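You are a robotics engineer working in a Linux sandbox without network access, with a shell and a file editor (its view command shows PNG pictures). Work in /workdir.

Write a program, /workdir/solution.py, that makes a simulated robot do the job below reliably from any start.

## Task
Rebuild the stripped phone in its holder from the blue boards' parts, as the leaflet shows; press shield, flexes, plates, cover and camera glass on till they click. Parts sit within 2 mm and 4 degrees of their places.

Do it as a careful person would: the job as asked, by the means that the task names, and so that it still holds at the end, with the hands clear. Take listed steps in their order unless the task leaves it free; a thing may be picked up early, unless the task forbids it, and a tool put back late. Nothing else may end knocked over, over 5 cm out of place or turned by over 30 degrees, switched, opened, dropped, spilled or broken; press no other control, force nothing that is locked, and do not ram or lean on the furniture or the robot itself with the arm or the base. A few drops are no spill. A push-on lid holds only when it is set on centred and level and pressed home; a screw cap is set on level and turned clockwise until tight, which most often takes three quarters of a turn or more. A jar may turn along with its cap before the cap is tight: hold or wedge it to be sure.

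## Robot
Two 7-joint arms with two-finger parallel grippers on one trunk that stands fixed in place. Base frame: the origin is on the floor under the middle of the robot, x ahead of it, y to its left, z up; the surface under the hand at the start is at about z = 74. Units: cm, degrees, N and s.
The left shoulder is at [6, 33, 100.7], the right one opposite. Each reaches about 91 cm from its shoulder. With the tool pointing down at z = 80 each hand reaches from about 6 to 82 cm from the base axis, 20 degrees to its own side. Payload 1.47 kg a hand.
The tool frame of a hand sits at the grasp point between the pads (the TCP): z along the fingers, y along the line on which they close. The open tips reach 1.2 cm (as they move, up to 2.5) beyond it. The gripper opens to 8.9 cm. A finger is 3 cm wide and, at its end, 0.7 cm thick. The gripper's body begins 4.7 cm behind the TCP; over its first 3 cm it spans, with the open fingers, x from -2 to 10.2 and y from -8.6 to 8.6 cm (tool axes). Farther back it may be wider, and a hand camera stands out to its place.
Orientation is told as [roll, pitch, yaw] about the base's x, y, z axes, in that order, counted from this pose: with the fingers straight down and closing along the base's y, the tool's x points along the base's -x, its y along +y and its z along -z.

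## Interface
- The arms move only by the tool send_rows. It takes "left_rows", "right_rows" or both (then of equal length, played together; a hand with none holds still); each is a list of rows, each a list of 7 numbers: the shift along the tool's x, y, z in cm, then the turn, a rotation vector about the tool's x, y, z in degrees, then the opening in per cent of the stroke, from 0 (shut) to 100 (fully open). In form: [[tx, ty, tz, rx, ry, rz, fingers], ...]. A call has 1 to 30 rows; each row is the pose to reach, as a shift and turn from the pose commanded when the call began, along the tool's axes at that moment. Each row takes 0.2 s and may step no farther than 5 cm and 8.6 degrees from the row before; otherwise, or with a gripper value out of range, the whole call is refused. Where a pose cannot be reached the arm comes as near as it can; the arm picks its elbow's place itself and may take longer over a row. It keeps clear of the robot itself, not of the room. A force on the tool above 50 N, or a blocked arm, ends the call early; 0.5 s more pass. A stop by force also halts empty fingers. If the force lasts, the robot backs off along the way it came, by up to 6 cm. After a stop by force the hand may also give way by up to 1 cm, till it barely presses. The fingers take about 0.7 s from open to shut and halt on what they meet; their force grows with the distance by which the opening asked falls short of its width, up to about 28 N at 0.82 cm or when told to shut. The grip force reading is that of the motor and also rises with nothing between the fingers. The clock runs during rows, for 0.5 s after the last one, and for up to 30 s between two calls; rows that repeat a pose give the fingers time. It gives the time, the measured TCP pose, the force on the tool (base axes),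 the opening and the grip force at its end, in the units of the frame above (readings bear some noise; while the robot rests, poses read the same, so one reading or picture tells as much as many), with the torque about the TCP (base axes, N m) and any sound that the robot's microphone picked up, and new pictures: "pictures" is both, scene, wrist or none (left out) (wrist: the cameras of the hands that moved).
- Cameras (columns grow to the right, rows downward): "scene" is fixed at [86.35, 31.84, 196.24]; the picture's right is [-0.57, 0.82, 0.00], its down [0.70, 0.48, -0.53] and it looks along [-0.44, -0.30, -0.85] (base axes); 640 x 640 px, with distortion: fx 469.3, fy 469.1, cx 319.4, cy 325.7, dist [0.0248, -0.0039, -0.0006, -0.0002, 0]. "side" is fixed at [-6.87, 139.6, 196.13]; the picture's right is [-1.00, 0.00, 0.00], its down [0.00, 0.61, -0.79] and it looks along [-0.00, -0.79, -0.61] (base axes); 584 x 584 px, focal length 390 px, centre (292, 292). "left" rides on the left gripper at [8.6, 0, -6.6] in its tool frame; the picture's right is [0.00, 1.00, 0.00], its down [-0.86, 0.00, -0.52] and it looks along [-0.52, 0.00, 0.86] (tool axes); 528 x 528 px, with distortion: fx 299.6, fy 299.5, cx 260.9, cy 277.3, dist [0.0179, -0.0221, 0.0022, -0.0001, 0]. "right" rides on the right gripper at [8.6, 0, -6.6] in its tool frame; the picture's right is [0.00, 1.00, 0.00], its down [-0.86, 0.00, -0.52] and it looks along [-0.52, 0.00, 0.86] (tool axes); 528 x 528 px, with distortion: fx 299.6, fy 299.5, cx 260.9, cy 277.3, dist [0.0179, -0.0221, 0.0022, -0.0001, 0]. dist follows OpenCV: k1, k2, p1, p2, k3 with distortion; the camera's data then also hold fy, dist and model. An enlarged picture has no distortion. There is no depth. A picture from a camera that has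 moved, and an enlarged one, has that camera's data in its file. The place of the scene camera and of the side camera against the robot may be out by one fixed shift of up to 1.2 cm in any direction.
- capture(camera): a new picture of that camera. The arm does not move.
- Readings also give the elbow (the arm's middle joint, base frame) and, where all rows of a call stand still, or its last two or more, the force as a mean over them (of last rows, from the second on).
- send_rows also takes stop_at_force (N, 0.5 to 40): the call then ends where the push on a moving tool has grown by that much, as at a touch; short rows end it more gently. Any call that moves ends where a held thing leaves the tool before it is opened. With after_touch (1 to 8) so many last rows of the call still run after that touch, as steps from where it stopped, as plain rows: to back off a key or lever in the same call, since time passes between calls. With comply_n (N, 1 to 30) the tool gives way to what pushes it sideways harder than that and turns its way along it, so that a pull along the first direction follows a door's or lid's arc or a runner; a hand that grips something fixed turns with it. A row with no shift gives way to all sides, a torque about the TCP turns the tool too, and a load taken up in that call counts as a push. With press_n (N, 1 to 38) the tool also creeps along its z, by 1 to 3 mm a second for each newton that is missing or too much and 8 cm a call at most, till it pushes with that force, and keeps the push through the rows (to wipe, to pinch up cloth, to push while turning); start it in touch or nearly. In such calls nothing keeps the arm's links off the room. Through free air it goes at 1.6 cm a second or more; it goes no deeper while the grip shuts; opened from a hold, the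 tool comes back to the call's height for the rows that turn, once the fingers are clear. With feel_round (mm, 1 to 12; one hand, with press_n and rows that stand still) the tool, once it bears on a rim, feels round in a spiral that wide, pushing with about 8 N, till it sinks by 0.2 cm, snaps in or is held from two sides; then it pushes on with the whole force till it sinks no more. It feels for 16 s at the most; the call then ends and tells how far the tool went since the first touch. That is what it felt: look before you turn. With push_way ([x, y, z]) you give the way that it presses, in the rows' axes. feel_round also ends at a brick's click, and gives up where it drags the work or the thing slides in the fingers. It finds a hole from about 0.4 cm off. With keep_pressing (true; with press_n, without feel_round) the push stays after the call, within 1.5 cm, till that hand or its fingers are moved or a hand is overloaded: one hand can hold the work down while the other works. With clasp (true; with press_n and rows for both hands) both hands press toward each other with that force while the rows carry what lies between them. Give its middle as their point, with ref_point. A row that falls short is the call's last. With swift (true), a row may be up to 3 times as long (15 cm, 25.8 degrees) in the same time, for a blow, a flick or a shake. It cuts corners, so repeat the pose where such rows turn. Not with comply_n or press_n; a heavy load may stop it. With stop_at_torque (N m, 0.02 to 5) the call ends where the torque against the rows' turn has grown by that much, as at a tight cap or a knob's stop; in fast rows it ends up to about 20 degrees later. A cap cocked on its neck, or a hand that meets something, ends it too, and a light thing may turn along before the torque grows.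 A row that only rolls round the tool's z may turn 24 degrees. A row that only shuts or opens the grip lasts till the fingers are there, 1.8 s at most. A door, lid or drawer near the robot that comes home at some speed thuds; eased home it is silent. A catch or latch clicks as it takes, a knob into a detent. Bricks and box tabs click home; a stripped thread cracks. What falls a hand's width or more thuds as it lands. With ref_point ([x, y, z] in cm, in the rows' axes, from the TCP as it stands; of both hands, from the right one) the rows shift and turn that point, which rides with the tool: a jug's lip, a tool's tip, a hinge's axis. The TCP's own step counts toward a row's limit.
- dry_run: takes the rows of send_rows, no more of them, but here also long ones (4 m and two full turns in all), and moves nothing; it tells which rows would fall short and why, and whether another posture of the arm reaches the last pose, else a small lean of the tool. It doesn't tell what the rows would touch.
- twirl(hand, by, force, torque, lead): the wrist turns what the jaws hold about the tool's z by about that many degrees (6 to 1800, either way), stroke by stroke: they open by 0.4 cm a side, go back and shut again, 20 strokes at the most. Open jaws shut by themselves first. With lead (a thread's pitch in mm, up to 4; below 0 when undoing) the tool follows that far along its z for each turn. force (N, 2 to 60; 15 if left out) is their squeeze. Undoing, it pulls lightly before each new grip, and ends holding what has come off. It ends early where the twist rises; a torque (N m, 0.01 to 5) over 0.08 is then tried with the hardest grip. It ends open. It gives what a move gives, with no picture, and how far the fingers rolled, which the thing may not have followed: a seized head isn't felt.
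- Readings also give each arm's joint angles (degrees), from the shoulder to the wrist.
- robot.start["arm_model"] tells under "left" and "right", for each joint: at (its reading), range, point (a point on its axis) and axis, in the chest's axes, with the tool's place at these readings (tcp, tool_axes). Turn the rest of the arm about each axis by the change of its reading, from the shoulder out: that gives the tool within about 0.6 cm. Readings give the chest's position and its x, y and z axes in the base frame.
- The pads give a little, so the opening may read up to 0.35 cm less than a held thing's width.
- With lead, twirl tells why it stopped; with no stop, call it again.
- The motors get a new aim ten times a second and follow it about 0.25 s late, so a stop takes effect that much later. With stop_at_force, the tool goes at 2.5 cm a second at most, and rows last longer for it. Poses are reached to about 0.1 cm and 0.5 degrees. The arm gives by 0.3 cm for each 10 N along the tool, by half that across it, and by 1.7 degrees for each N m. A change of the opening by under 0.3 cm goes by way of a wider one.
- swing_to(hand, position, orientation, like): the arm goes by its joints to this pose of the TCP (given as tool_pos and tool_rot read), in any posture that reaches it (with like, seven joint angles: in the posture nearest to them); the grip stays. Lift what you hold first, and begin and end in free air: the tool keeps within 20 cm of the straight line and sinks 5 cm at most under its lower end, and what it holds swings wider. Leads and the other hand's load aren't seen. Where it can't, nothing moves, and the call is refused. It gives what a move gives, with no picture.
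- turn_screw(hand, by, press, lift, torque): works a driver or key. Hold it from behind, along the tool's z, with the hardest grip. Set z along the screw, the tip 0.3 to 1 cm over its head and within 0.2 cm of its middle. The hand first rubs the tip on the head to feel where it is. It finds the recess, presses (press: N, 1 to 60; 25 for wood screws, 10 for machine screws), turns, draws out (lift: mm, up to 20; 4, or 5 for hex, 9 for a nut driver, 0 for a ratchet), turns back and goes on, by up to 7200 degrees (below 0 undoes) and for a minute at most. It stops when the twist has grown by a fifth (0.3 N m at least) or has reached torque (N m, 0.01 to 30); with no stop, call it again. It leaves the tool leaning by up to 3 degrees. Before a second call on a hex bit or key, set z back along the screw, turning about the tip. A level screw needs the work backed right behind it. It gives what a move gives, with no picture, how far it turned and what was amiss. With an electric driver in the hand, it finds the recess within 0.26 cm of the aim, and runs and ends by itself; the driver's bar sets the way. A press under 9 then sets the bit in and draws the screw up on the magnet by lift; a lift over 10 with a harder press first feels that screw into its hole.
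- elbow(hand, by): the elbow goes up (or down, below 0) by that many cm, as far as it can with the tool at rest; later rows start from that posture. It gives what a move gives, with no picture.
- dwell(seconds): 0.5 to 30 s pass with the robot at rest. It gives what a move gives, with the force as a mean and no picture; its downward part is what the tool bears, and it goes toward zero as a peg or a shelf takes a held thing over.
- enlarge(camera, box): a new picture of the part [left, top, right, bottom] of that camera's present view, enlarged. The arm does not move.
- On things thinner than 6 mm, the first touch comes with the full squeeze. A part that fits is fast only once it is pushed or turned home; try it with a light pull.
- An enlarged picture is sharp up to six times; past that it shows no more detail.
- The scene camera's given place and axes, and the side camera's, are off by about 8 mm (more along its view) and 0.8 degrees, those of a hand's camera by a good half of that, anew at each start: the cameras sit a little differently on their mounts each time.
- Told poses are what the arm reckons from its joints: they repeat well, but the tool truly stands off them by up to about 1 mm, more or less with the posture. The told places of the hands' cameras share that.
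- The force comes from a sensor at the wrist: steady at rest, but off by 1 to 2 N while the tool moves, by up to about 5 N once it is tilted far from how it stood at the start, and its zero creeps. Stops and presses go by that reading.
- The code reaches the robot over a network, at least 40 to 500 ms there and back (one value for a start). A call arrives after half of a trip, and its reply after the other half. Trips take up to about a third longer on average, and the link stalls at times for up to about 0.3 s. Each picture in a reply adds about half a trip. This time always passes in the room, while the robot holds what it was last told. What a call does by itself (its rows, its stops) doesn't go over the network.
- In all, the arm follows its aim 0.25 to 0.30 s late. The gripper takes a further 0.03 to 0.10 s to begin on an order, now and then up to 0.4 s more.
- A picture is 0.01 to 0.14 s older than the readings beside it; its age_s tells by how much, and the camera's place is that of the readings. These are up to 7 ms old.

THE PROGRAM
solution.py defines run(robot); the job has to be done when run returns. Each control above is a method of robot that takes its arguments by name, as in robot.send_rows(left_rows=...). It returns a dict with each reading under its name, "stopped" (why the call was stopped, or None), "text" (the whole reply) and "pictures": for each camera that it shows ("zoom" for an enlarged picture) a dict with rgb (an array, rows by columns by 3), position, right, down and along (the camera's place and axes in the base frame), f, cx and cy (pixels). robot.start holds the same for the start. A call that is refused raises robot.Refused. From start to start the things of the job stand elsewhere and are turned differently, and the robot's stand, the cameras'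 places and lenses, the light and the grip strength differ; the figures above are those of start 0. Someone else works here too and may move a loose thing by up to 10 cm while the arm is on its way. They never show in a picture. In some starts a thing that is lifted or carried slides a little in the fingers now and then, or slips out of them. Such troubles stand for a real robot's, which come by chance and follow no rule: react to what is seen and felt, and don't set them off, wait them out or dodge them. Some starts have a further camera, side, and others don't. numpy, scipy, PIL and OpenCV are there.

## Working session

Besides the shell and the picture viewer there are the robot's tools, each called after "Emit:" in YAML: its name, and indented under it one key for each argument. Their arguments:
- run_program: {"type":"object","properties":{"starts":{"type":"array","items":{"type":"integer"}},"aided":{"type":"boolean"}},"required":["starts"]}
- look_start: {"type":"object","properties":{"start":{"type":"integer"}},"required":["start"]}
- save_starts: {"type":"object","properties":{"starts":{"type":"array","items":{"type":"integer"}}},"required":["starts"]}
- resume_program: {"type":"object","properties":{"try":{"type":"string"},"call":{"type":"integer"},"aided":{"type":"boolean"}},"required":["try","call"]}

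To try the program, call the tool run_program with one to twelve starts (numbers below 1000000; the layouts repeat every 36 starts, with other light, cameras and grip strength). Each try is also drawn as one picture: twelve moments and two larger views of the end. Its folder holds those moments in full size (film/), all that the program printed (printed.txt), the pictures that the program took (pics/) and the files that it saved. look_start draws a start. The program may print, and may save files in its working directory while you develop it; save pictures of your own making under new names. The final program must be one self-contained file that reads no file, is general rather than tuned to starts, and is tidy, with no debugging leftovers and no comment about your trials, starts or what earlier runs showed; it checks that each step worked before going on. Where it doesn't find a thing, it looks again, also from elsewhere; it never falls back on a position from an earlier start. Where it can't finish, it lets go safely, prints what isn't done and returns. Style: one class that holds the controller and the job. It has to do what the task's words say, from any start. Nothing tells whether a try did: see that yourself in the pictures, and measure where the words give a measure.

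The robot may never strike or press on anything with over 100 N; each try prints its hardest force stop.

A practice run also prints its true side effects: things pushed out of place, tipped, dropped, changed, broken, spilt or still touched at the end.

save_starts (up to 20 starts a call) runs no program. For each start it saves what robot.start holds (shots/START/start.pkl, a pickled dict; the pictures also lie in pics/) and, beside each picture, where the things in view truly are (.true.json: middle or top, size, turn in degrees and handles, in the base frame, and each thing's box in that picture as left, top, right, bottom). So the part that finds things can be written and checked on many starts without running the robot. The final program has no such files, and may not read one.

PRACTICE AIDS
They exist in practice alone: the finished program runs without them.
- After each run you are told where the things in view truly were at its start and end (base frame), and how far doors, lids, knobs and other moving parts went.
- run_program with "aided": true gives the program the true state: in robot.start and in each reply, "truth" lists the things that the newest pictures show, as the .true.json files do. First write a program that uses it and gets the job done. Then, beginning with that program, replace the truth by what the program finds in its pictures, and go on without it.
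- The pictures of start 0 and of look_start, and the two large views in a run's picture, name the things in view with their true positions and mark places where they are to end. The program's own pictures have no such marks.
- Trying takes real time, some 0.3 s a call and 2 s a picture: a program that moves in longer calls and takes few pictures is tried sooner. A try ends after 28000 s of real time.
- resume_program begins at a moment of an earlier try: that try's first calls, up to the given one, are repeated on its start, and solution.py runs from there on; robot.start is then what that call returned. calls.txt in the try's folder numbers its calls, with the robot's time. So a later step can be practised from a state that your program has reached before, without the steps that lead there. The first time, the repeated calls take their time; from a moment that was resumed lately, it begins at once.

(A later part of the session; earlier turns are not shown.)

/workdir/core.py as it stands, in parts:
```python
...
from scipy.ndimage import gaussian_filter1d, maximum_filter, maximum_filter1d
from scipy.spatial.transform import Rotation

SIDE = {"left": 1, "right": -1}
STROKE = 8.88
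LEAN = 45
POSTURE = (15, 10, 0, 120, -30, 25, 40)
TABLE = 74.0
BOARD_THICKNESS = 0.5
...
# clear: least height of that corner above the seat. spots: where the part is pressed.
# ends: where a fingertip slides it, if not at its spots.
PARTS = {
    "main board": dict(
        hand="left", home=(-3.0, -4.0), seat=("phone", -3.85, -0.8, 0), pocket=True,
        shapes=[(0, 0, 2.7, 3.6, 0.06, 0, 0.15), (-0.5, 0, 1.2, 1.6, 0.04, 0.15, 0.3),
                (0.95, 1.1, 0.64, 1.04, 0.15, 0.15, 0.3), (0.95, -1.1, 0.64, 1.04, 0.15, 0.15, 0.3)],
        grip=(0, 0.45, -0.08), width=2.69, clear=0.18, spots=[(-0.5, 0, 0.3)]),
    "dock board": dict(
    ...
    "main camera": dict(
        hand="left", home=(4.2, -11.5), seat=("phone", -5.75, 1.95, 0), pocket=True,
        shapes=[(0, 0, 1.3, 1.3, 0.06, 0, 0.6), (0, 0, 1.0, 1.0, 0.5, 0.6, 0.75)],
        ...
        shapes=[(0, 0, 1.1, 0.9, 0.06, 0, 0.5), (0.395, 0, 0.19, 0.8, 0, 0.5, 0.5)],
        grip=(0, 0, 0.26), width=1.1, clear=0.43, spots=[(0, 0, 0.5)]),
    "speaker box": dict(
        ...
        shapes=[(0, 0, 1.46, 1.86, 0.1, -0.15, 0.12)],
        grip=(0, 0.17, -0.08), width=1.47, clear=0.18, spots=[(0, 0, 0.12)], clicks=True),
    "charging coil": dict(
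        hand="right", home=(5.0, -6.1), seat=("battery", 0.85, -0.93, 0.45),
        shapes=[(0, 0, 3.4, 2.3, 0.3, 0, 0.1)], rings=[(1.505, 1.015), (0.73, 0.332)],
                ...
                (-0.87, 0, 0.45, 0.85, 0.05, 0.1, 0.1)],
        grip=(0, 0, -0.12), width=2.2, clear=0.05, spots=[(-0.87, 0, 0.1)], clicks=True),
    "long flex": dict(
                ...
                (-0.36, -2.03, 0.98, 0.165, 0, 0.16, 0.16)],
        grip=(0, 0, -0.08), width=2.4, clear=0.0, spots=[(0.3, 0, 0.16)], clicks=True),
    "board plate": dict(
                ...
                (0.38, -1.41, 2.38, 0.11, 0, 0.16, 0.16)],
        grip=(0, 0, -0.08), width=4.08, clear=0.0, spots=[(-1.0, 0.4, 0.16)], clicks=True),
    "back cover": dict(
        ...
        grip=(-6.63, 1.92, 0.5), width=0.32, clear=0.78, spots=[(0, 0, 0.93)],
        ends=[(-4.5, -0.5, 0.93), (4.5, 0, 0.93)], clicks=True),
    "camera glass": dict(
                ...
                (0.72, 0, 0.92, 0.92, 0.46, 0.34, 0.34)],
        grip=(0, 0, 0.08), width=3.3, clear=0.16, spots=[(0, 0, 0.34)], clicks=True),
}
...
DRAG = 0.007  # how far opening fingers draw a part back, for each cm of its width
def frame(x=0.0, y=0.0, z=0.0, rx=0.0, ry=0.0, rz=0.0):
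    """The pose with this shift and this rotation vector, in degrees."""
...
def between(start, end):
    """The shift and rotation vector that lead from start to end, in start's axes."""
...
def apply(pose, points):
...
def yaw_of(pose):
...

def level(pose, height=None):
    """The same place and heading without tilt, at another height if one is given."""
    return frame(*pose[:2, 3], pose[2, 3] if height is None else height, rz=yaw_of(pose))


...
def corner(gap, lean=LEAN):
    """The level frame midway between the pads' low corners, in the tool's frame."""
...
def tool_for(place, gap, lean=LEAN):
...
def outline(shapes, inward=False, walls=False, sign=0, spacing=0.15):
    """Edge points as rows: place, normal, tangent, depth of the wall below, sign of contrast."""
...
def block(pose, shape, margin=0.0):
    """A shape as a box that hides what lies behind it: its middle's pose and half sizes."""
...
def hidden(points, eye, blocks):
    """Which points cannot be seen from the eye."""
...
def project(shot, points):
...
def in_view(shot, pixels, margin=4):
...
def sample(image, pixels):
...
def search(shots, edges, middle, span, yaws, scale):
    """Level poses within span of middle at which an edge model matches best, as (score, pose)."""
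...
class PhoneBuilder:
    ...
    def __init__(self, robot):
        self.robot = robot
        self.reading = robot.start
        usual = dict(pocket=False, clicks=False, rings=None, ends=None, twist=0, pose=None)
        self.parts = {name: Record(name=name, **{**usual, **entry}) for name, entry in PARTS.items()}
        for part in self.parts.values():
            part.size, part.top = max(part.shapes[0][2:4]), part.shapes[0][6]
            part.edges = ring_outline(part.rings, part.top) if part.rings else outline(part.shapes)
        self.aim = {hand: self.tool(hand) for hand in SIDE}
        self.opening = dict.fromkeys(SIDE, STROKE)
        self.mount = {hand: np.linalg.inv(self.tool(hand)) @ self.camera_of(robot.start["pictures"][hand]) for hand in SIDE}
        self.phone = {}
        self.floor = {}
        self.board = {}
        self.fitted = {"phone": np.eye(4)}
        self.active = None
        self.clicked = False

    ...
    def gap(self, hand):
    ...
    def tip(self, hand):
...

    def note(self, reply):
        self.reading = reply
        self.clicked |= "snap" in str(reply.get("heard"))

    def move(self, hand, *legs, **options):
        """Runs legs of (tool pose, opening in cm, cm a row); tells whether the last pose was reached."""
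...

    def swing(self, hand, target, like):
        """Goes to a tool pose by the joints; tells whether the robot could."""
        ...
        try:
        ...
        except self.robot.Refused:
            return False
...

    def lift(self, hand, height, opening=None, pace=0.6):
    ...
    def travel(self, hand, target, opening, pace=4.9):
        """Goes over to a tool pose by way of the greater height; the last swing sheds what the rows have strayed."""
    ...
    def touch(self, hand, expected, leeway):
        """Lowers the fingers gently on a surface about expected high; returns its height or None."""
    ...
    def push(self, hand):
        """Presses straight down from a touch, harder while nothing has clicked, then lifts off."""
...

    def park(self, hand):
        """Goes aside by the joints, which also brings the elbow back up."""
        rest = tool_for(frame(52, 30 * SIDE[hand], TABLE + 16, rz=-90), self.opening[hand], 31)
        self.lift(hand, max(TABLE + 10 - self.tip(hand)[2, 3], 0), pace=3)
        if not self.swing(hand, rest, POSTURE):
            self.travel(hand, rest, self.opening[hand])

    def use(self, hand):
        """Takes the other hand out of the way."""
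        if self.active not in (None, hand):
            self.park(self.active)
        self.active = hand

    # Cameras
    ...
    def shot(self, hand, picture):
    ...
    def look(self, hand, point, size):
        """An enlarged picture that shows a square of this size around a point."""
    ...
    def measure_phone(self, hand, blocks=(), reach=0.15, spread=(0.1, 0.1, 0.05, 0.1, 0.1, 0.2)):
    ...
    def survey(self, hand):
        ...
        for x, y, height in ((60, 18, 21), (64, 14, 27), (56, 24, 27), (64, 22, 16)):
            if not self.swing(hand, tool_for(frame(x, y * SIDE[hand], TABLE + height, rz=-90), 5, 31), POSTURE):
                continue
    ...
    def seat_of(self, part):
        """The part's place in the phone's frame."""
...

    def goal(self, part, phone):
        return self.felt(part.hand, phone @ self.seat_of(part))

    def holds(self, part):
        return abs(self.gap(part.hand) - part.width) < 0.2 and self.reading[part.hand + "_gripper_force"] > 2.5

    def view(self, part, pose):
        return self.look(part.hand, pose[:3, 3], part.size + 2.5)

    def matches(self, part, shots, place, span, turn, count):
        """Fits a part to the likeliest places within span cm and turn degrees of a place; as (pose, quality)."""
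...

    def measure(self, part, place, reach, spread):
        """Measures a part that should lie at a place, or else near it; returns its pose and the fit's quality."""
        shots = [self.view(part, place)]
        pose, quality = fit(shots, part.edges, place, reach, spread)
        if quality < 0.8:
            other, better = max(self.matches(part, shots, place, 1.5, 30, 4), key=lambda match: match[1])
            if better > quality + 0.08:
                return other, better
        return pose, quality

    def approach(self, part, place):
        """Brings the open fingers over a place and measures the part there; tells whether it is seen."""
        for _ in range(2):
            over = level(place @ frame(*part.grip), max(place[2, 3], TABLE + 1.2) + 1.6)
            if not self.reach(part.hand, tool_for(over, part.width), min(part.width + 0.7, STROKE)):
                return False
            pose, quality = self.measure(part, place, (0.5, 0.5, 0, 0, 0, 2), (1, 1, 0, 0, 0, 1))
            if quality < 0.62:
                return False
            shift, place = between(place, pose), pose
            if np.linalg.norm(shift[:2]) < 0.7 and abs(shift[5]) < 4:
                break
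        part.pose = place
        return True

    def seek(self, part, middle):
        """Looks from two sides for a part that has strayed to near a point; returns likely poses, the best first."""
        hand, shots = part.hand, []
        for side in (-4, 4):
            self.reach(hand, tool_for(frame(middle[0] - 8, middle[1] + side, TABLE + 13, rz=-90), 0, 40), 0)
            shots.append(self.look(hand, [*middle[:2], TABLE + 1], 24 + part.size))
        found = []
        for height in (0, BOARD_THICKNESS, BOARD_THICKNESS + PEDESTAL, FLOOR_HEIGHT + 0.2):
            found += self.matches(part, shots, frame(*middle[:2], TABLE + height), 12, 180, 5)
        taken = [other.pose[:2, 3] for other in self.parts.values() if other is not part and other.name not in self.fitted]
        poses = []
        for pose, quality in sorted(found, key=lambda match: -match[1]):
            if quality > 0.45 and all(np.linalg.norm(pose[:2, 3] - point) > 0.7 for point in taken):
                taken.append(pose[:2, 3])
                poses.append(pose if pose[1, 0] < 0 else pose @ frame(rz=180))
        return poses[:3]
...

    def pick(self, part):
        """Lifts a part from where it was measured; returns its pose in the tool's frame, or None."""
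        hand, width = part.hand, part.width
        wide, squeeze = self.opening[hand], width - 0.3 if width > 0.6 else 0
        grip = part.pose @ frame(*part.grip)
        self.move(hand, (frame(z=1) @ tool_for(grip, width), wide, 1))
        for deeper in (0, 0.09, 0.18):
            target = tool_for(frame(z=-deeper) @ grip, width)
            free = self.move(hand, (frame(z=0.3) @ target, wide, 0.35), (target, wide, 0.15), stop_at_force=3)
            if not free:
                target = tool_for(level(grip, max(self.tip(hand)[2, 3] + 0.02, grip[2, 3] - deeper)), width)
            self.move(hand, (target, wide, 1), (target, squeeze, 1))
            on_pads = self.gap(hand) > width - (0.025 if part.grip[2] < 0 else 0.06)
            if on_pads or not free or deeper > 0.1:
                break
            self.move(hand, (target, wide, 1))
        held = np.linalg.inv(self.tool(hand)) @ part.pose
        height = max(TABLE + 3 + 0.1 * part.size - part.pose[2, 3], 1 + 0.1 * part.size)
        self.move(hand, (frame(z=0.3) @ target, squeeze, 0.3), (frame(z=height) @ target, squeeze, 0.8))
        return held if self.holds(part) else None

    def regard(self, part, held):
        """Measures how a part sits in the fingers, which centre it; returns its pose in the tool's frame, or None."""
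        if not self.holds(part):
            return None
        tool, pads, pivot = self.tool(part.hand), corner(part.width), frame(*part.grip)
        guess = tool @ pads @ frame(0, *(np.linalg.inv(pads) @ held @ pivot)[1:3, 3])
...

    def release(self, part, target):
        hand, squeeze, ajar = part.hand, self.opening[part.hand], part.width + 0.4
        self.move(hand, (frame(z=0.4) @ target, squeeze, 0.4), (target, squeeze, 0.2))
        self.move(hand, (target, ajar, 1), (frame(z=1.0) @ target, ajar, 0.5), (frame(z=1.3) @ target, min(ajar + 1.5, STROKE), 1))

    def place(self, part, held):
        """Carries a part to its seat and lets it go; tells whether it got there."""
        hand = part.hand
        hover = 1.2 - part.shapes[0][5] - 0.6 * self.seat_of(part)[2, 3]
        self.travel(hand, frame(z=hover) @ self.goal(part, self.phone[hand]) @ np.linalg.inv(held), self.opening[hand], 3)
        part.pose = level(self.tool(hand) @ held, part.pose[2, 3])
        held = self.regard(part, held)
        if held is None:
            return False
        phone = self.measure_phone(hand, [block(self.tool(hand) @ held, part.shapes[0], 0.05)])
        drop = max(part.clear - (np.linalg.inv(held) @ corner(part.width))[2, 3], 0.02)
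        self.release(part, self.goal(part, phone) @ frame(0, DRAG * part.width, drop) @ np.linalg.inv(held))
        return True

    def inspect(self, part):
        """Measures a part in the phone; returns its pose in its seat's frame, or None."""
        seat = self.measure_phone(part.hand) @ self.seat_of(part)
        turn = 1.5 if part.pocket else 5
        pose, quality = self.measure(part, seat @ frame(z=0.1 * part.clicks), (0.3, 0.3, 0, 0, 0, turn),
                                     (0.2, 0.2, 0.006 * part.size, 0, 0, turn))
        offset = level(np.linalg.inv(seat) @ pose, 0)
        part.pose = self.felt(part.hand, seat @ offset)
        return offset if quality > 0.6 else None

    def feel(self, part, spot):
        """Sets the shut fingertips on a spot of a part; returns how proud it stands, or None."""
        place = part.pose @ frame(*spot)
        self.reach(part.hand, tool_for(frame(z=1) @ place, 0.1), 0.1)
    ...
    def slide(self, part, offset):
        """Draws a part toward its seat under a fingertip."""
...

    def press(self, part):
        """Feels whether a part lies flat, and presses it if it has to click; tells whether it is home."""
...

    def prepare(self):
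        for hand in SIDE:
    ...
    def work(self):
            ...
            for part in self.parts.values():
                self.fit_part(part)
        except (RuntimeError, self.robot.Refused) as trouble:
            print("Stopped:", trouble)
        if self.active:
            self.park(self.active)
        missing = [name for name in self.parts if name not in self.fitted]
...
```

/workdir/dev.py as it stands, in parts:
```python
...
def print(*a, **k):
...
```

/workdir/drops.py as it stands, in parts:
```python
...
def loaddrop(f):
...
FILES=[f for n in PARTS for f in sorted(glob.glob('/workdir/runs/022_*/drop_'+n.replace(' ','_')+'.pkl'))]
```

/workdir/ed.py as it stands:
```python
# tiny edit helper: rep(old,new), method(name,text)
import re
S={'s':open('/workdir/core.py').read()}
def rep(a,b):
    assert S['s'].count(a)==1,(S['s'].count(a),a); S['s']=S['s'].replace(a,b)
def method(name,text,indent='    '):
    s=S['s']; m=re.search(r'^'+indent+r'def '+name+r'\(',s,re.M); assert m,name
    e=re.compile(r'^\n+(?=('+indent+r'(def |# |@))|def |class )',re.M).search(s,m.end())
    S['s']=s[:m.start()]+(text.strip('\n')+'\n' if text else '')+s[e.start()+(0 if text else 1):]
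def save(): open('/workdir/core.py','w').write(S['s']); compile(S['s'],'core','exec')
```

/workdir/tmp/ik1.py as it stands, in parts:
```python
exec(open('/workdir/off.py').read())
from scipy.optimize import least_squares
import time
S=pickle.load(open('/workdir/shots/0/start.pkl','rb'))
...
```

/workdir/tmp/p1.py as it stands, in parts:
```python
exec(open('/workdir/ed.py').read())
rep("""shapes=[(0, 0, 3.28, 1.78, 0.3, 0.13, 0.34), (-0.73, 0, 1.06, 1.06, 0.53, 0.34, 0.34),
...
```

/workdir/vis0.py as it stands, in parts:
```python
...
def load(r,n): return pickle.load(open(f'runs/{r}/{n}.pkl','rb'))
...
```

```bash
cd /workdir && cat > tmp/d1.py <<'EOF'
exec(open('/workdir/drops.py').read())
n=0
for f in FILES:
    d=loaddrop(f); t=d['true']
    if t is None: print(d['tag'],'none',end=' | '); continue
    c=np.array(t.get('centre',t.get('middle'))); off=c[:2]-d['last'][:2,3]
    print(d['tag'],'E' if d['kind']<.4 else 'R','%.1f z%.2f t%s y%d'%(np.linalg.norm(off),c[2],t.get('tilt'),(t['yaw']-yaw_of(d['last'])+180)%360-180),end=' | ')
print(); print(t)
EOF
python3 tmp/d1.py | fold -w 4000
```

```text
14 board R 7.6 z74.30 t7 y-6 | 16 board E 0.2 z75.40 t35 y0 | 17 board R 9.2 z75.10 t22 y-1 | 18 board E 0.3 z75.40 t34 y0 | 19 board R 7.7 z75.20 t27 y5 | 20 board E 0.2 z75.20 t26 y0 | 14 dock R 8.9 z74.20 t0 y-6 | 16 dock R 7.0 z74.20 t0 y-32 | 17 dock E 1.1 z74.70 t173 y4 | 18 dock R 7.6 z74.70 t0 y-4 | 19 dock R 8.7 z75.50 t0 y-10 | 20 dock E 2.0 z74.70 t173 y-16 | 14 front E 0.6 z74.90 t90 y137 | 16 front E 2.4 z74.80 t0 y159 | 17 front R 3.7 z74.30 t0 y20 | 18 front R 6.9 z74.90 t90 y79 | 19 front R 9.9 z74.80 t0 y1 | 20 front R 8.7 z75.60 t0 y3 | 14 ear R 7.7 z74.70 t0 y-1 | 16 ear R 6.2 z74.20 t0 y-44 | 17 ear R 7.2 z74.70 t0 y-10 | 18 ear R 7.7 z74.70 t0 y-2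 | 19 ear R 0.1 z75.90 t0 y0 | 20 ear E 0.6 z74.70 t180 y178 | 14 wide R 8.8 z75.70 t0 y0 | 16 wide R 7.7 z74.90 t0 y-5 | 17 wide R 2.6 z76.20 t155 y-157 | 18 wide E 1.5 z74.90 t180 y1 | 19 wide E 4.2 z74.50 t90 y91 | 20 wide E 4.1 z74.40 t0 y-25 | 14 main R 9.1 z74.40 t0 y46 | 16 main R 10.1 z74.40 t0 y0 | 17 main E 2.0 z74.90 t180 y-5 | 18 main R 11.5 z74.60 t143 y-6 | 19 main E 1.2 z75.10 t134 y-1 | 20 main E 0.0 z75.70 t0 y0 | 14 motor R 10.3 z74.20 t180 y53 | 16 motor E 0.8 z74.70 t180 y117 | 17 motor R 8.7 z74.70 t0 y9 | 18 motor E 0.8 z75.00 t90 y119 | 19 motor E 0.9 z74.70 t180 y-179 | 20 motor E 2.5 z74.70 t0 y1 | 14 jack R 5.2 z74.30 t0 y-51 | 16 jack R 8.3 z74.80 t0 y0 | 17 jack E 0.9 z74.80 t0 y20 | 18 jack R 8.9 z74.30 t0 y0 | 19 jack R 4.5 z76.00 t0 y-5 | 20 jack E 0.2 z75.60 t0 y0 | 14 speaker E 0.6 z75.10 t90 y-2 | 16 speaker R 8.3 z74.80 t0 y1 | 17 speaker E 1.7 z74.80 t180 y-5 | 18 speaker E 0.1 z75.60 t0 y0 | 19 speaker E 0.1 z75.60 t0 y0 | 20 speaker E 0.2 z75.60 t0 y0 | 14 battery R 9.3 z75.00 t20 y15 | 16 battery R 8.7 z75.50 t0 y0 | 17 battery E 0.6 z75.40 t14 y7 | 18 battery E 0.2 z75.50 t21 y0 | 19 battery R 8.4 z74.20 t0 y-9 | 20 battery R 7.8 z74.50 t5 y4 | 14 shield R 7.3 z74.60 t0 y-2 | 16 shield R 7.0 z74.60 t0 y0 | 18 shield E 1.8 z74.60 t180 y-173 | 20 shield E 0.2 z75.00 t34 y-2 | 14 coil R 8.9 z75.40 t0 y-2 | 16 coil E 0.1 z75.40 t0 y1 | 17 coil E 0.1 z75.40 t0 y1 | 18 coil R 8.2 z74.10 t0 y5 | 19 coil R 9.1 z75.40 t0 y-6 | 20 coil E 0.2 z75.10 t29 y13 | 14 bflex E 0.3 z75.00 t18 y-14 | 16 bflex E 0.3 z75.00 t19 y0 | 17 bflex R 8.9 z74.60 t10 y14 | 18 bflex E 0.6 z74.80 t42 y8 | 19 bflex R 9.4 z75.00 t18 y-10 | 20 bflex R 9.9 z74.30 t6 y-6 | 14 long E 1.0 z74.70 t180 y0 | 16 long R 7.7 z74.50 t4 y0 | 17 long R 7.8 z74.50 t4 y11 | 18 long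 R 9.0 z74.70 t180 y-1 | 19 long R 8.6 z75.10 t13 y-9 | 20 long R 8.7 z74.50 t4 y8 | 14 dplate R 7.9 z75.40 t0 y-2 | 16 dplate E 0.1 z75.20 t30 y-2 | 17 dplate E 0.1 z75.40 t0 y0 | 18 dplate R 7.4 z74.70 t3 y4 | 19 dplate E 0.1 z75.30 t37 y0 | 20 dplate R 5.6 z75.90 t3 y0 | 14 bplate E 0.1 z75.40 t0 y0 | 16 bplate E 0.2 z75.40 t0 y0 | 17 bplate R 8.7 z75.40 t0 y0 | 18 bplate E 0.1 z75.30 t20 y0 | 19 bplate E 0.2 z75.40 t22 y0 | 20 bplate R 9.3 z74.60 t0 y7 | 14 cover R 8.8 z75.50 t6 y0 | 16 cover none | 17 cover R 8.4 z75.80 t0 y7 | 18 cover R 9.0 z75.70 t8 y0 | 19 cover E 0.2 z75.80 t15 y-1 | 20 cover R 8.8 z75.70 t6 y8 | 14 glass E 0.2 z75.10 t39 y7 | 16 glass none | 17 glass R 8.0 z75.50 t0 y0 | 18 glass R 7.9 z74.70 t0 y0 | 19 glass none | 20 glass R 6.5 z74.70 t180 y1 | 
{'name': 'camera glass', 'centre': [79.3, 23.5, 74.7], 'size': [3.3, 1.8, 0.4], 'yaw': -85.0, 'tilt': 180, 'foot_top_z': [74.5, 74.9]}
```

```bash
cd /workdir && nproc && cat > tmp/d2.py <<'EOF'
exec(open('/workdir/drops.py').read())
fit=_fit
from multiprocessing import Pool
cv2.setNumThreads(1)
def face(part,shot,pose):
    _,_,L,B,_,_,top=part['shapes'][0]
    t=np.linspace(-.4,.4,7); g=apply(pose,np.dstack(np.meshgrid(t*L,t*B,[top])))
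    px=project(shot,g); ok=in_view(shot,px)&~hidden(g,shot.camera[:3,3],shot.blocks)
    s=0.04*min(L,B)*shot.focal[0]/(shot.camera[2,3]-pose[2,3])
    c=sample(cv2.GaussianBlur(shot.image,(0,0),s),px); c[~ok]=np.nan
    return c
def one(f):
    d=loaddrop(f); t=d['true']
    if t is None or t['tilt']>50: return None
    P=PARTS[d['name']]; shots=d['shots']; c=np.array(t['centre'])
    if not all(in_view(s,project(s,c[None]),25).all() for s in shots): return None
    edges=outline(P['shapes']); size=max(P['shapes'][0][2:4]); top=P['shapes'][0][6]; step=np.clip(12/size,1.5,8)
    ref=face(P,d['ref'],d['home']); out=[]; t0=time.time()
    mid=(c+d['last'][:3,3])/2
    for h in (0,.5,1.0,1.4,1.9):
        for sc,pose in search(shots,edges,np.array([*mid[:2],74+h+top]),8,yaw_of(d['last'])+np.arange(-60,61,step),10)[:8]:
            p0=level(pose,74+h)
            p,q=fit(shots,edges,p0,(.15,.15,.3,0,0,step),(.3,.3,.3,0,0,step))
            p2,q2=fit(shots,edges,p,(0,0,.3,25,25,0),(.3,.3,.3,15,15,step))
            out.append(dict(sc=sc,p=p,q=q,p2=p2,q2=q2,f=[face(P,s,p) for s in shots],f2=[face(P,s,p2) for s in shots]))
    return dict(tag=d['tag'],name=d['name'],true=t,ref=ref,out=out,time=time.time()-t0,poses=d['poses'],last=d['last'])
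if __name__=='__main__':
    with Pool(os.cpu_count()) as p: R=[r for r in p.map(one,FILES,1) if r]
    pickle.dump(R,open('/workdir/tmp/d2.pkl','wb')); print(len(R),np.mean([r['time'] for r in R]))
EOF
time python3 tmp/d2.py
```

```text
2
55 14.320025392012163
real	6m36.085s
user	11m56.529s
sys	0m58.875s
```

```bash
cd /workdir && cat > tmp/d3.py <<'EOF'
exec(open('/workdir/off.py').read())
import warnings; warnings.simplefilter('ignore')
R=pickle.load(open('/workdir/tmp/d2.pkl','rb'))
def like(ref,fs):
    ch=lambda c:c/c.mean(-1,keepdims=True)
    v=np.array([np.exp(-((ch(f)-ch(ref))**2).sum(-1)/.15**2-np.log(f.mean(-1)/ref.mean(-1))**2/.6**2) for f in fs])
    return np.nan_to_num(np.nanmean(v))
tilt=lambda p:np.degrees(np.arccos(p[2,2]))
for r in R:
    t=r['true']; c=np.array(t['centre']); T=[];F=[]; P=PARTS[r['name']]; mid=(P['shapes'][0][5]+max(s[6] for s in P['shapes']))/2
    for o in r['out']:
        k='2' if o['q2']>o['q']+.05 else ''
        p,q=o['p'+k],o['q'+k]; l=like(r['ref'],o['f'+k]); e=apply(p,[0,0,mid])-c
        (T if np.linalg.norm(e[:2])<.35 and (abs((yaw_of(p)-t['yaw']+45)%90-45)<12 or 'motor' in r['name']) else F).append((q*l,q,l,tilt(p),e[2],np.linalg.norm(e[:2])))
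    b=max(T) if T else None; f=max(F) if F else (0,0,0,0,0,0)
    print(r['tag'].ljust(11),'t%2d'%t['tilt'],'TRUE q%.2f l%.2f t%.0f dz%.2f'%b[1:5] if b else 'missed','| false q%.2f l%.2f d%.1f'%(f[1],f[2],f[5]),'' if b and b[0]>f[0] else 'XXX')
EOF
python3 tmp/d3.py
```

```text
16 board    t35 TRUE q0.66 l0.36 t26 dz-0.44 | false q0.46 l0.50 d8.4 
18 board    t34 TRUE q0.75 l0.46 t25 dz-0.06 | false q0.67 l0.43 d0.4 
20 board    t26 TRUE q0.94 l0.37 t22 dz0.03 | false q0.59 l0.54 d8.7 
16 dock     t 0 TRUE q0.77 l0.64 t0 dz0.05 | false q0.57 l0.76 d14.1 
18 dock     t 0 TRUE q0.75 l0.59 t0 dz-0.04 | false q0.60 l0.51 d0.5 
16 front    t 0 TRUE q0.88 l0.72 t0 dz-0.09 | false q0.84 l0.67 d6.7 
17 front    t 0 TRUE q0.67 l0.76 t4 dz-0.21 | false q0.61 l0.64 d6.0 
16 ear      t 0 TRUE q0.82 l0.48 t0 dz0.04 | false q0.66 l0.62 d8.9 XXX
17 ear      t 0 TRUE q1.00 l0.67 t3 dz-0.03 | false q0.71 l0.76 d11.2 
18 ear      t 0 TRUE q0.88 l0.55 t0 dz0.11 | false q0.66 l0.70 d11.8 
19 ear      t 0 TRUE q0.84 l0.84 t0 dz0.08 | false q0.75 l0.86 d0.4 
16 wide     t 0 TRUE q0.76 l0.48 t0 dz-0.05 | false q0.50 l0.24 d0.7 
20 wide     t 0 TRUE q0.94 l0.52 t5 dz0.06 | false q0.49 l0.32 d0.5 
20 main     t 0 TRUE q0.78 l0.74 t5 dz-0.01 | false q0.64 l0.56 d0.4 
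20 motor    t 0 TRUE q0.74 l0.63 t0 dz-0.16 | false q0.67 l0.71 d4.5 XXX
14 jack     t 0 TRUE q0.59 l0.86 t0 dz1.62 | false q0.70 l0.91 d5.2 XXX
17 jack     t 0 TRUE q1.00 l0.87 t0 dz-0.09 | false q0.65 l0.49 d7.9 
19 jack     t 0 TRUE q0.99 l0.76 t0 dz0.20 | false q0.61 l0.83 d0.4 
20 jack     t 0 TRUE q0.96 l0.76 t0 dz0.14 | false q0.76 l0.50 d7.5 
16 speaker  t 0 TRUE q0.79 l0.85 t0 dz-0.03 | false q0.46 l0.66 d0.5 
18 speaker  t 0 TRUE q0.86 l0.88 t0 dz0.03 | false q0.37 l0.61 d5.3 
19 speaker  t 0 TRUE q0.74 l0.89 t0 dz0.15 | false q0.49 l0.76 d0.4 
20 speaker  t 0 TRUE q0.62 l0.83 t3 dz0.08 | false q0.34 l0.64 d0.3 
14 battery  t20 TRUE q0.96 l0.39 t20 dz-0.09 | false q0.39 l0.80 d6.4 
16 battery  t 0 TRUE q0.96 l0.76 t2 dz-0.09 | false q0.69 l0.73 d0.5 
17 battery  t14 TRUE q0.93 l0.57 t14 dz-0.13 | false q0.41 l0.50 d1.3 
18 battery  t21 TRUE q0.96 l0.60 t21 dz0.08 | false q0.38 l0.49 d1.9 
19 battery  t 0 TRUE q0.91 l0.71 t0 dz0.19 | false q0.59 l0.69 d0.5 
20 battery  t 5 TRUE q0.83 l0.76 t8 dz0.18 | false q0.39 l0.68 d1.6 
20 shield   t34 TRUE q0.92 l0.61 t20 dz-0.09 | false q0.72 l0.76 d7.9 
16 coil     t 0 TRUE q0.99 l0.61 t0 dz-0.00 | false q0.55 l0.44 d0.4 
17 coil     t 0 TRUE q0.99 l0.50 t0 dz-0.08 | false q0.70 l0.52 d9.7 
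20 coil     t29 TRUE q0.86 l0.30 t25 dz0.10 | false q0.64 l0.42 d8.5 XXX
14 bflex    t18 TRUE q1.00 l0.31 t18 dz0.28 | false q0.62 l0.49 d5.9 
16 bflex    t19 TRUE q1.00 l0.67 t18 dz0.19 | false q0.61 l0.46 d5.8 
18 bflex    t42 TRUE q0.75 l0.14 t9 dz0.33 | false q0.54 l0.26 d6.6 XXX
16 long     t 4 TRUE q1.00 l0.62 t0 dz-0.16 | false q0.88 l0.57 d0.4 
17 long     t 4 TRUE q1.00 l0.63 t5 dz0.17 | false q0.76 l0.53 d0.6 
19 long     t13 missed | false q0.76 l0.04 d10.1 XXX
20 long     t 4 TRUE q0.96 l0.62 t12 dz0.82 | false q0.53 l0.49 d2.2 
16 dplate   t30 TRUE q0.61 l0.76 t9 dz0.23 | false q0.43 l0.42 d7.4 
17 dplate   t 0 TRUE q0.89 l0.92 t0 dz-0.15 | false q0.55 l0.76 d0.4 
18 dplate   t 3 TRUE q0.80 l0.89 t3 dz-0.03 | false q0.53 l0.81 d0.5 
19 dplate   t37 TRUE q0.65 l0.78 t25 dz0.08 | false q0.49 l0.57 d0.4 
20 dplate   t 3 TRUE q0.90 l0.87 t4 dz-0.01 | false q0.57 l0.51 d5.4 
14 bplate   t 0 TRUE q0.98 l0.99 t0 dz0.05 | false q0.47 l0.90 d0.5 
16 bplate   t 0 TRUE q0.78 l0.96 t0 dz-0.07 | false q0.55 l0.91 d0.4 
18 bplate   t20 TRUE q0.65 l0.97 t21 dz-0.10 | false q0.44 l0.38 d7.9 
19 bplate   t22 TRUE q0.65 l0.97 t22 dz-0.19 | false q0.36 l0.88 d0.4 
14 cover    t 6 TRUE q0.97 l0.89 t5 dz-0.24 | false q0.58 l0.81 d2.3 
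17 cover    t 0 TRUE q0.99 l0.95 t0 dz-0.16 | false q0.61 l0.89 d2.2 
18 cover    t 8 TRUE q0.98 l0.86 t6 dz-0.10 | false q0.67 l0.86 d1.3 
19 cover    t15 TRUE q0.99 l0.85 t17 dz-0.01 | false q0.42 l0.75 d3.0 
20 cover    t 6 TRUE q0.90 l0.89 t5 dz0.23 | false q0.67 l0.91 d1.2 
14 glass    t39 TRUE q0.59 l0.49 t0 dz0.02 | false q0.65 l0.46 d0.4 XXX
```

```bash
cd /workdir && cp core.py core_v4.py && cat > tmp/edit1.py <<'EOF'
exec(open('/workdir/ed.py').read())
rep('from scipy.spatial.transform','from scipy.optimize import least_squares\nfrom scipy.spatial.transform')
rep('POSTURE = (15, 10, 0, 120, -30, 25, 40)\n','SWIVEL = {"left": 20, "right": -20}  # third joint: turns both elbows to the left, away from the wall\n')
rep('''# ends: where a fingertip slides it, if not at its spots.
''','''# ends: where a fingertip slides it, if not at its spots. eager: it clicks at the lightest touch.
# under: a loose part that it covers for good.
''')
rep('grip=(0, 0.45, -0.08), width=2.69, clear=0.18','grip=(0, 0.45, -0.08), width=2.68, clear=0.2')
rep('seat=("phone", -5.75, 1.95, 0), pocket=True','seat=("phone", -5.75, 1.95, 0), pocket=True')
rep('width=1.1, clear=0.43','width=1.1, clear=0.45')
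rep('spots=[(0, 0, 0.12)], clicks=True)','spots=[(0, 0, 0.12)], clicks=True, eager=True)')
rep('seat=("battery", 0.85, -0.93, 0.45)','seat=("phone", 1.65, -1.35, 0.45)')
rep('spots=[(-0.87, 0, 0.1)], clicks=True)','spots=[(-0.87, 0, 0.1)], clicks=True, eager=True)')
rep('width=2.4, clear=0.0,','width=2.4, clear=0.05,')
rep('width=4.08, clear=0.0,','width=4.08, clear=0.05,')
rep('(4.5, 0, 0.93)], clicks=True)','(4.5, 0, 0.93)], clicks=True, under="charging coil")')
rep('width=3.3, clear=0.16, spots=[(0, 0, 0.34)], clicks=True)','width=3.3, clear=0.24, spots=[(0, 0, 0.34)], clicks=True, eager=True)')
rep('''def level(pose''','''def tilt_of(pose):
    return np.degrees(np.arccos(min(pose[2, 2], 1)))


def apart(one, other):
    """The distance between two poses over the table."""
    return np.linalg.norm(one[:2, 3] - other[:2, 3])


def level(pose''')
rep('rings=None, ends=None, twist=0, pose=None)','eager=False, rings=None, ends=None, under=None, twist=0, pose=None)')
rep('''    def note(self, reply):''','''    def load(self, hand):
        return self.reading[hand + "_ft_force"][2]

    def note(self, reply):''')
rep('''    def swing(self, hand, target, like):''','''    def posture(self, hand, target):
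        """Joint angles for a tool pose, with the elbow up and the wrist turned least."""
        model = self.robot.start["arm_model"][hand]
        chest, tool = frame(*self.reading["chest position"]), frame(*model["tcp"])
        chest[:3, :3], tool[:3, :3] = np.transpose(self.reading["chest axes"]), np.transpose(model["tool_axes"])

        def joints(free):
            return (np.insert(free, 2, SWIVEL[hand]) + 180) % 360 - 180

        def error(free):
            pose = chest
            for point, axis, turn in zip(np.array(model["point"]), np.array(model["axis"]), joints(free) - model["at"]):
                pose = pose @ frame(*point, *(axis * turn)) @ frame(*-point)
            return between(pose @ tool, target)

        answers = [least_squares(error, [20, 20, 110, 0, bend, 0], max_nfev=60) for bend in (30, -30)]
        return joints(min(answers, key=lambda answer: abs(joints(answer.x)[4]) + 10 * answer.cost).x).tolist()

    def swing(self, hand, target, like):''')
method('reach','''
    def cross(self, hand, target):
        """Goes high over a tool pose by the joints, which sets the elbow afresh."""
        if self.tip(hand)[2, 3] < TABLE + 10:
            self.lift(hand, TABLE + 11 - self.tip(hand)[2, 3], pace=3)
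        return self.swing(hand, frame(z=max(TABLE + 13 - target[2, 3], 0)) @ target, self.posture(hand, target))

    def reach(self, hand, target, opening):
        """Goes to a tool pose: straight if it is near and the rows get there, else from above."""
        if np.linalg.norm(between(self.aim[hand], target)[:3]) < 10 and self.travel(hand, target, opening):
            return True
        self.cross(hand, target)
        return self.travel(hand, target, opening)
''')
method('park','''
    def park(self, hand):
        rest = tool_for(frame(54, 30 * SIDE[hand], TABLE + 16, rz=-90), self.opening[hand], 31)
        if not self.cross(hand, rest):
            self.travel(hand, rest, self.opening[hand])

    def let_go(self, hand):
        """Lowers what the fingers may hold until it touches, and opens them."""
        if self.gap(hand) > 0.2 and self.reading[hand + "_gripper_force"] > 2.5:
            down = frame(z=TABLE + 0.2 - self.tip(hand)[2, 3]) @ self.aim[hand]
            self.move(hand, (down, self.opening[hand], 0.5), stop_at_force=2)
            self.lift(hand, 0, opening=self.gap(hand) + 0.5)
''')
rep('''            if not self.swing(hand, tool_for(frame(x, y * SIDE[hand], TABLE + height, rz=-90), 5, 31), POSTURE):''',
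'''            if not self.cross(hand, tool_for(frame(x, y * SIDE[hand], TABLE + height, rz=-90), 5, 31)):''')
method('felt','''
    def goal(self, part, phone):
        """A part's seat in the phone as seen, level and at the height at which the fingers meet it."""
        doubt = (phone[2, 3] - self.phone[part.hand][2, 3]) / 2
        return level(frame(z=self.floor[part.hand] - doubt) @ phone @ self.seat_of(part))

    def near_seat(self, part):
        return apart(part.pose, self.goal(part, self.phone[part.hand])) < 1
''')
s=S['s']; a=s.index('    def goal(self, part, phone):\n        return self.felt'); b=s.index('    def holds(')
S['s']=s[:a]+s[b:]
s=S['s']; a=s.index('    def matches('); b=s.index('    def pick(')
S['s']=s[:a]+'''    def measure(self, part, place, reach, spread):
        """Measures a part that should lie at a place, or else near it; returns its pose and the fit's quality."""
        shots, step = [self.view(part, place)], np.clip(12 / part.size, 1, 8)
        pose, quality = fit(shots, part.edges, place, reach, spread)
        if quality < 0.8:
            yaws = yaw_of(place) + np.arange(-30, 30, step)
            found = search(shots, part.edges, place[:3, 3] + [0, 0, part.top], 1.5, yaws, 20)[:4]
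            other, better = max((fit(shots, part.edges, level(match, place[2, 3]), (0.15, 0.15, 0, 0, 0, step),
                                     (0.3, 0.3, 0.1, 0, 0, step)) for _, match in found), key=lambda result: result[1])
            if better > quality + 0.08:
                return other, better
        return pose, quality

    def approach(self, part, place, needed):
        """Brings the open fingers over a place and measures the part there; tells whether it is seen well enough."""
        for _ in range(2):
            over = level(place @ frame(*part.grip), max(place[2, 3], TABLE + 1.2) + 1.6)
            if not self.reach(part.hand, tool_for(over, part.width), min(part.width + 0.7, STROKE)):
                return False
            pose, quality = self.measure(part, place, (0.5, 0.5, 0, 0, 0, 2), (1, 1, 0, 0, 0, 1))
            if quality < needed:
                return False
            shift, place = between(place, pose), pose
            if np.linalg.norm(shift[:2]) < 0.7 and abs(shift[5]) < 4:
                break
        part.pose = place
        return True

    def seek(self, part, place, span, turn):
        """Looks from two sides for a part within span cm and turn degrees of a place; returns likely poses, best first."""
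        x, y, shots = *place[:2, 3], []
        for side in (-6, 6):
            self.reach(part.hand, tool_for(frame(x - 8, y + side, TABLE + span, rz=-90), 0, 31), 0)
            shots.append(self.look(part.hand, [x, y, TABLE + 1], 2 * span + part.size))
        edges, step = outline(part.shapes), np.clip(12 / part.size, 1.5, 8)
        yaws = yaw_of(place) + np.arange(-turn, turn, step)
        others = [other.pose for other in self.parts.values()
                  if other is not part and other.pose is not None and other.size < 1.6 * part.size]
        found = []
        for height in TABLE + np.arange(5) * 0.5:
            matches = [level(match, height) for _, match in search(shots, edges, [x, y, height + part.top], span, yaws, 10)]
            for match in [match for match in matches if all(apart(match, other) > 0.3 for other in others)][:4]:
                flat = fit(shots, edges, match, (0.15, 0.15, 0.3, 0, 0, step), (0.3, 0.3, 0.3, 0, 0, step))
                tilted = fit(shots, edges, flat[0], (0, 0, 0.3, 25, 25, 0), (0.3, 0.3, 0.3, 15, 15, step))
                found.append(tilted if tilted[1] > flat[1] + 0.08 else flat)
        poses = []
        for pose, quality in sorted(found, key=lambda result: 0.01 * apart(result[0], place) - result[1]):
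            if quality > 0.5 and all(apart(pose, other) > 0.7 for other in poses):
                poses.append(pose)
        return poses[:3]

    def confirm(self, part, place, needed):
        """Checks by sight and touch that a part lies at a place, and leaves the open fingers over it."""
        if not self.approach(part, place, needed):
            return False
        if part.clicks and self.near_seat(part):
            return True
        proud = self.feel(part, part.spots[0])
        self.lift(part.hand, 1.3)
        return proud is not None and self.approach(part, frame(z=proud) @ part.pose, needed)

    def topple(self, part):
        """Draws a part that leans on something downhill under a fingertip."""
        hand, downhill = part.hand, part.pose[2, :2] / -np.linalg.norm(part.pose[2, :2])
        half = min(np.array(part.shapes[0][2:4]) / 2 / (abs(downhill) + 1e-6))
        if self.feel(part, (*(0.3 * half * downhill), part.top)) is not None:
            here, way = self.aim[hand], level(part.pose)[:3, :2] @ downhill * (half + 0.3)
            self.move(hand, (here, 0.1, 1), (frame(*way) @ here, 0.1, 0.15), press_n=2, push_way=(-here[2, :3]).tolist())
            self.aim[hand] = self.tool(hand)
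        self.lift(hand, 2)

    def locate(self, part):
        """Finds a part that is not where it was, makes it lie flat and leaves the open fingers over it."""
        last = part.pose
        places = [(last, 8, 60), (last, 12, 180), (self.board[part.hand], 14, 180), (self.phone[part.hand], 12, 180)]
        for _ in range(7):
            if not places:
                break
            if any(self.confirm(part, pose, 0.66) for pose in self.seek(part, *places.pop(0))):
                if tilt_of(part.pose) < 15 or self.near_seat(part):
                    return
                self.topple(part)
                places.insert(0, (part.pose, 8, 60))
        raise RuntimeError(f"the {part.name} is not found lying where it can be gripped")

'''+s[b:]
method('pick','''
    def pick(self, part):
        """Lifts a part from where it was measured; returns its pose in the tool's frame, or None."""
        hand, width = part.hand, part.width
        wide, squeeze = self.opening[hand], width - 0.3 if width > 0.6 else 0
        grip = tool_for(part.pose @ frame(*part.grip), width)
        self.move(hand, (frame(z=1) @ grip, wide, 1))
        for deeper in (0, 0.09, 0.18):
            target = frame(z=-deeper) @ grip
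            free = self.move(hand, (frame(z=0.3) @ target, wide, 0.35), (target, wide, 0.15), stop_at_force=3)
            if not free:
                short = self.tip(hand)[2, 3] + 0.02 - (target @ corner(width))[2, 3]
                target = frame(z=max(short, 0)) @ target
            self.move(hand, (target, wide, 1), (target, squeeze, 1))
            on_pads = self.gap(hand) > width - (0.03 if part.grip[2] < 0 else 0.06)
            if on_pads or self.clicked or not free or deeper > 0.1:
                break
            self.move(hand, (target, wide, 1))
        if self.clicked:
            squeeze = wide
            self.move(hand, (target, wide, 1))
        held = np.linalg.inv(self.tool(hand)) @ part.pose
        height = max(TABLE + 3 + 0.1 * part.size - part.pose[2, 3], 1 + 0.1 * part.size)
        self.move(hand, (frame(z=0.3) @ target, squeeze, 0.3), (frame(z=height) @ target, squeeze, 0.8))
        return held if self.holds(part) else None
''')
method('release','''
    def release(self, part, target):
        """Opens the fingers at a tool pose, or just above it if they bear on something there."""
        hand, squeeze, ajar = part.hand, self.opening[part.hand], part.width + 0.4
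        unloaded = self.load(hand)
        self.move(hand, (frame(z=0.4) @ target, squeeze, 0.4), (target, squeeze, 0.2))
        if self.load(hand) > unloaded + 0.9:
            target = frame(z=0.04 + (self.load(hand) - unloaded) / 28) @ target
            self.move(hand, (target, squeeze, 1))
        self.move(hand, (target, ajar, 1), (frame(z=1.0) @ target, ajar, 0.5), (frame(z=1.3) @ target, min(ajar + 1.5, STROKE), 1))
''')
method('place','''
    def place(self, part, held):
        """Carries a part to its seat and lets it go; tells whether it got there, else notes where it may have fallen."""
        hand, start = part.hand, part.pose
        part.pose = self.goal(part, self.phone[hand])
        hover = frame(z=1.2 - part.shapes[0][5] - 0.6 * self.seat_of(part)[2, 3]) @ part.pose @ np.linalg.inv(held)
        if not self.travel(hand, hover, self.opening[hand], 3):
            if not self.holds(part):
                here = level(self.tool(hand) @ held, start[2, 3])
                part.pose = frame(*(start - here)[:3, 3] * min(6 / (apart(start, here) + 1e-6), 1)) @ here
                return False
            if not (self.cross(hand, hover) and self.travel(hand, hover, self.opening[hand], 3)) and self.holds(part):
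                raise RuntimeError(f"the {hand} hand does not get to the seat of the {part.name}")
        held = self.regard(part, held)
        if held is None:
            return False
        phone = self.measure_phone(hand, [block(self.tool(hand) @ held, part.shapes[0], 0.05)])
        drop = max(part.clear - (np.linalg.inv(held) @ corner(part.width))[2, 3], 0.02)
        self.release(part, self.goal(part, phone) @ frame(0, DRAG * part.width, drop) @ np.linalg.inv(held))
        return True
''')
method('inspect','''
    def inspect(self, part):
        """Measures a part in the phone; returns its pose in its seat's frame, or None."""
        phone = self.measure_phone(part.hand)
        seat, turn = phone @ self.seat_of(part), 1.5 if part.pocket else 5
        pose, quality = self.measure(part, seat @ frame(z=0.1 * part.clicks), (0.3, 0.3, 0, 0, 0, turn),
                                     (0.2, 0.2, 0.006 * part.size, 0, 0, turn))
        if quality < 0.6:
            return None
        offset = level(np.linalg.inv(seat) @ pose, 0)
        part.pose = self.goal(part, phone) @ offset
        return offset
''')
s=S['s']; a=s.index('    def press('); b=s.index('    def prepare(')
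S['s']=s[:a]+'''    def press(self, part, slack):
        """Feels whether a part lies flat, and presses it if it has to click; tells whether it is home."""
        for spot in part.spots:
            proud = self.feel(part, spot)
            if part.clicks and proud is not None and -0.15 < proud < 0.25 + slack:
                self.push(part.hand)
            else:
                self.lift(part.hand, 1.3)
        return self.clicked if part.clicks else proud is not None and -0.12 - slack < proud < 0.13 + slack

    def settle(self, part):
        """Checks a part that lies under the open fingers at its seat and brings it home; tells whether it is."""
        half = np.array([*part.shapes[0][2:4], 0]) / 2
        marks = half * [[1, 1, 0], [1, -1, 0], [-1, 1, 0], [-1, -1, 0]] if part.pocket else np.array(part.ends or part.spots)
        for attempt in range(4):
            offset = self.inspect(part)
            if offset is None:
                if not self.clicked:
                    return False
                offset = np.eye(4)
            stray, turn = abs(apply(offset, marks) - marks).max(), abs(yaw_of(offset))
            if self.clicked or stray < (0.12 if part.clicks else 0.075) + 0.01 * attempt and turn < 3.3:
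                if self.press(part, 0.02 * attempt):
                    self.fitted[part.name] = self.seat_of(part) @ offset
                    return True
            elif part.eager or stray > 1 or turn > (12 if part.pocket else 3.3):
                return False
            self.slide(part, offset)
        return False

    def fit_part(self, part):
        """Picks, places and checks a part, and fetches it again where it goes astray."""
        self.use(part.hand)
        self.clicked, fell, in_sight = False, part.name in self.fitted, False
        self.fitted.pop(part.name, None)
        for attempt in range(8):
            if not (self.confirm if attempt else self.approach)(part, part.pose, 0.72):
                self.locate(part)
            if (fell or self.clicked) and self.near_seat(part) and self.settle(part):
                return
            if fell and not self.approach(part, part.pose, 0.6):
                continue
            held = self.pick(part)
            fell = held is None or not self.place(part, held)
            if not fell and self.settle(part):
                return
        raise RuntimeError(f"the {part.name} does not go home")

'''+s[b:]
S['s']=S['s'].replace('self.clicked, fell, in_sight = False, part.name in self.fitted, False','self.clicked, fell = False, part.name in self.fitted')
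rep('''                self.fit_part(part)
        except (RuntimeError, self.robot.Refused) as trouble:
            print("Stopped:", trouble)
        if self.active:
''','''                if part.under:
                    self.fit_part(self.parts[part.under])
                self.fit_part(part)
        except (RuntimeError, self.robot.Refused) as trouble:
            print("Stopped:", trouble)
        if self.active:
            self.let_go(self.active)
''')
save()
EOF
python3 tmp/edit1.py && python3 - <<'EOF'
import re,glob,collections
Q=collections.defaultdict(list)
for f in glob.glob('/workdir/runs/023_*/log.txt')+glob.glob('/workdir/runs/021_*/printed.txt'):
    new=False
    for l in open(f):
        if l.startswith('=='): cur=l[3:].split(':')[0]; new=True
        elif new and l.startswith('  fit'): Q[cur].append(float(re.search(r'q=(\S+)',l)[1])); new=False
for n,v in Q.items(): print(n,sorted(v)[:3],end='; ')
EOF
```

```text
main board [0.94, 0.95, 0.95]; dock board [0.93, 0.94, 0.96]; front camera [1.0, 1.0, 1.0]; ear speaker [0.88, 0.96, 1.0]; wide camera [1.0, 1.0, 1.0]; main camera [1.0, 1.0, 1.0]; coin motor [0.93, 1.0, 1.0]; headphone jack [0.84, 0.84, 0.94]; speaker box [0.97, 0.98, 0.98]; battery [0.84, 0.86, 0.88]; chip shield [1.0, 1.0, 1.0]; charging coil [0.89, 0.93, 0.97]; battery flex [1.0, 1.0, 1.0]; long flex [0.97, 1.0, 1.0]; dock plate [0.88, 0.88, 0.88]; board plate [0.82, 0.91, 0.95]; back cover [0.76, 0.8, 0.81]; camera glass [0.75, 0.75, 0.77]; 
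```

```bash
cd /workdir && wc -l core.py && sed -n '/    def holds/,$p' core.py | sed -n '1,12p;/def locate/,$p' | sed -n '/def fit_part/,$p'; grep -n "felt\|POSTURE\|matches(" core.py
```

```text
933 core.py
    def fit_part(self, part):
        """Picks, places and checks a part, and fetches it again where it goes astray."""
        self.use(part.hand)
        self.clicked, fell = False, part.name in self.fitted
        self.fitted.pop(part.name, None)
        for attempt in range(8):
            if not (self.confirm if attempt else self.approach)(part, part.pose, 0.72):
                self.locate(part)
            if (fell or self.clicked) and self.near_seat(part) and self.settle(part):
                return
            if fell and not self.approach(part, part.pose, 0.6):
                continue
            held = self.pick(part)
            fell = held is None or not self.place(part, held)
            if not fell and self.settle(part):
                return
        raise RuntimeError(f"the {part.name} does not go home")

    def prepare(self):
        for hand in SIDE:
            self.survey(hand)
        self.active = "left"
        for hand in ("right", "left"):
            self.study(hand)

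    def work(self):
        try:
            self.prepare()
            for part in self.parts.values():
                if part.under:
                    self.fit_part(self.parts[part.under])
                self.fit_part(part)
        except (RuntimeError, self.robot.Refused) as trouble:
            print("Stopped:", trouble)
        if self.active:
            self.let_go(self.active)
            self.park(self.active)
        missing = [name for name in self.parts if name not in self.fitted]
        print("Not fitted: " + ", ".join(missing) if missing else "The phone is rebuilt.")


def run(robot):
    PhoneBuilder(robot).work()
```

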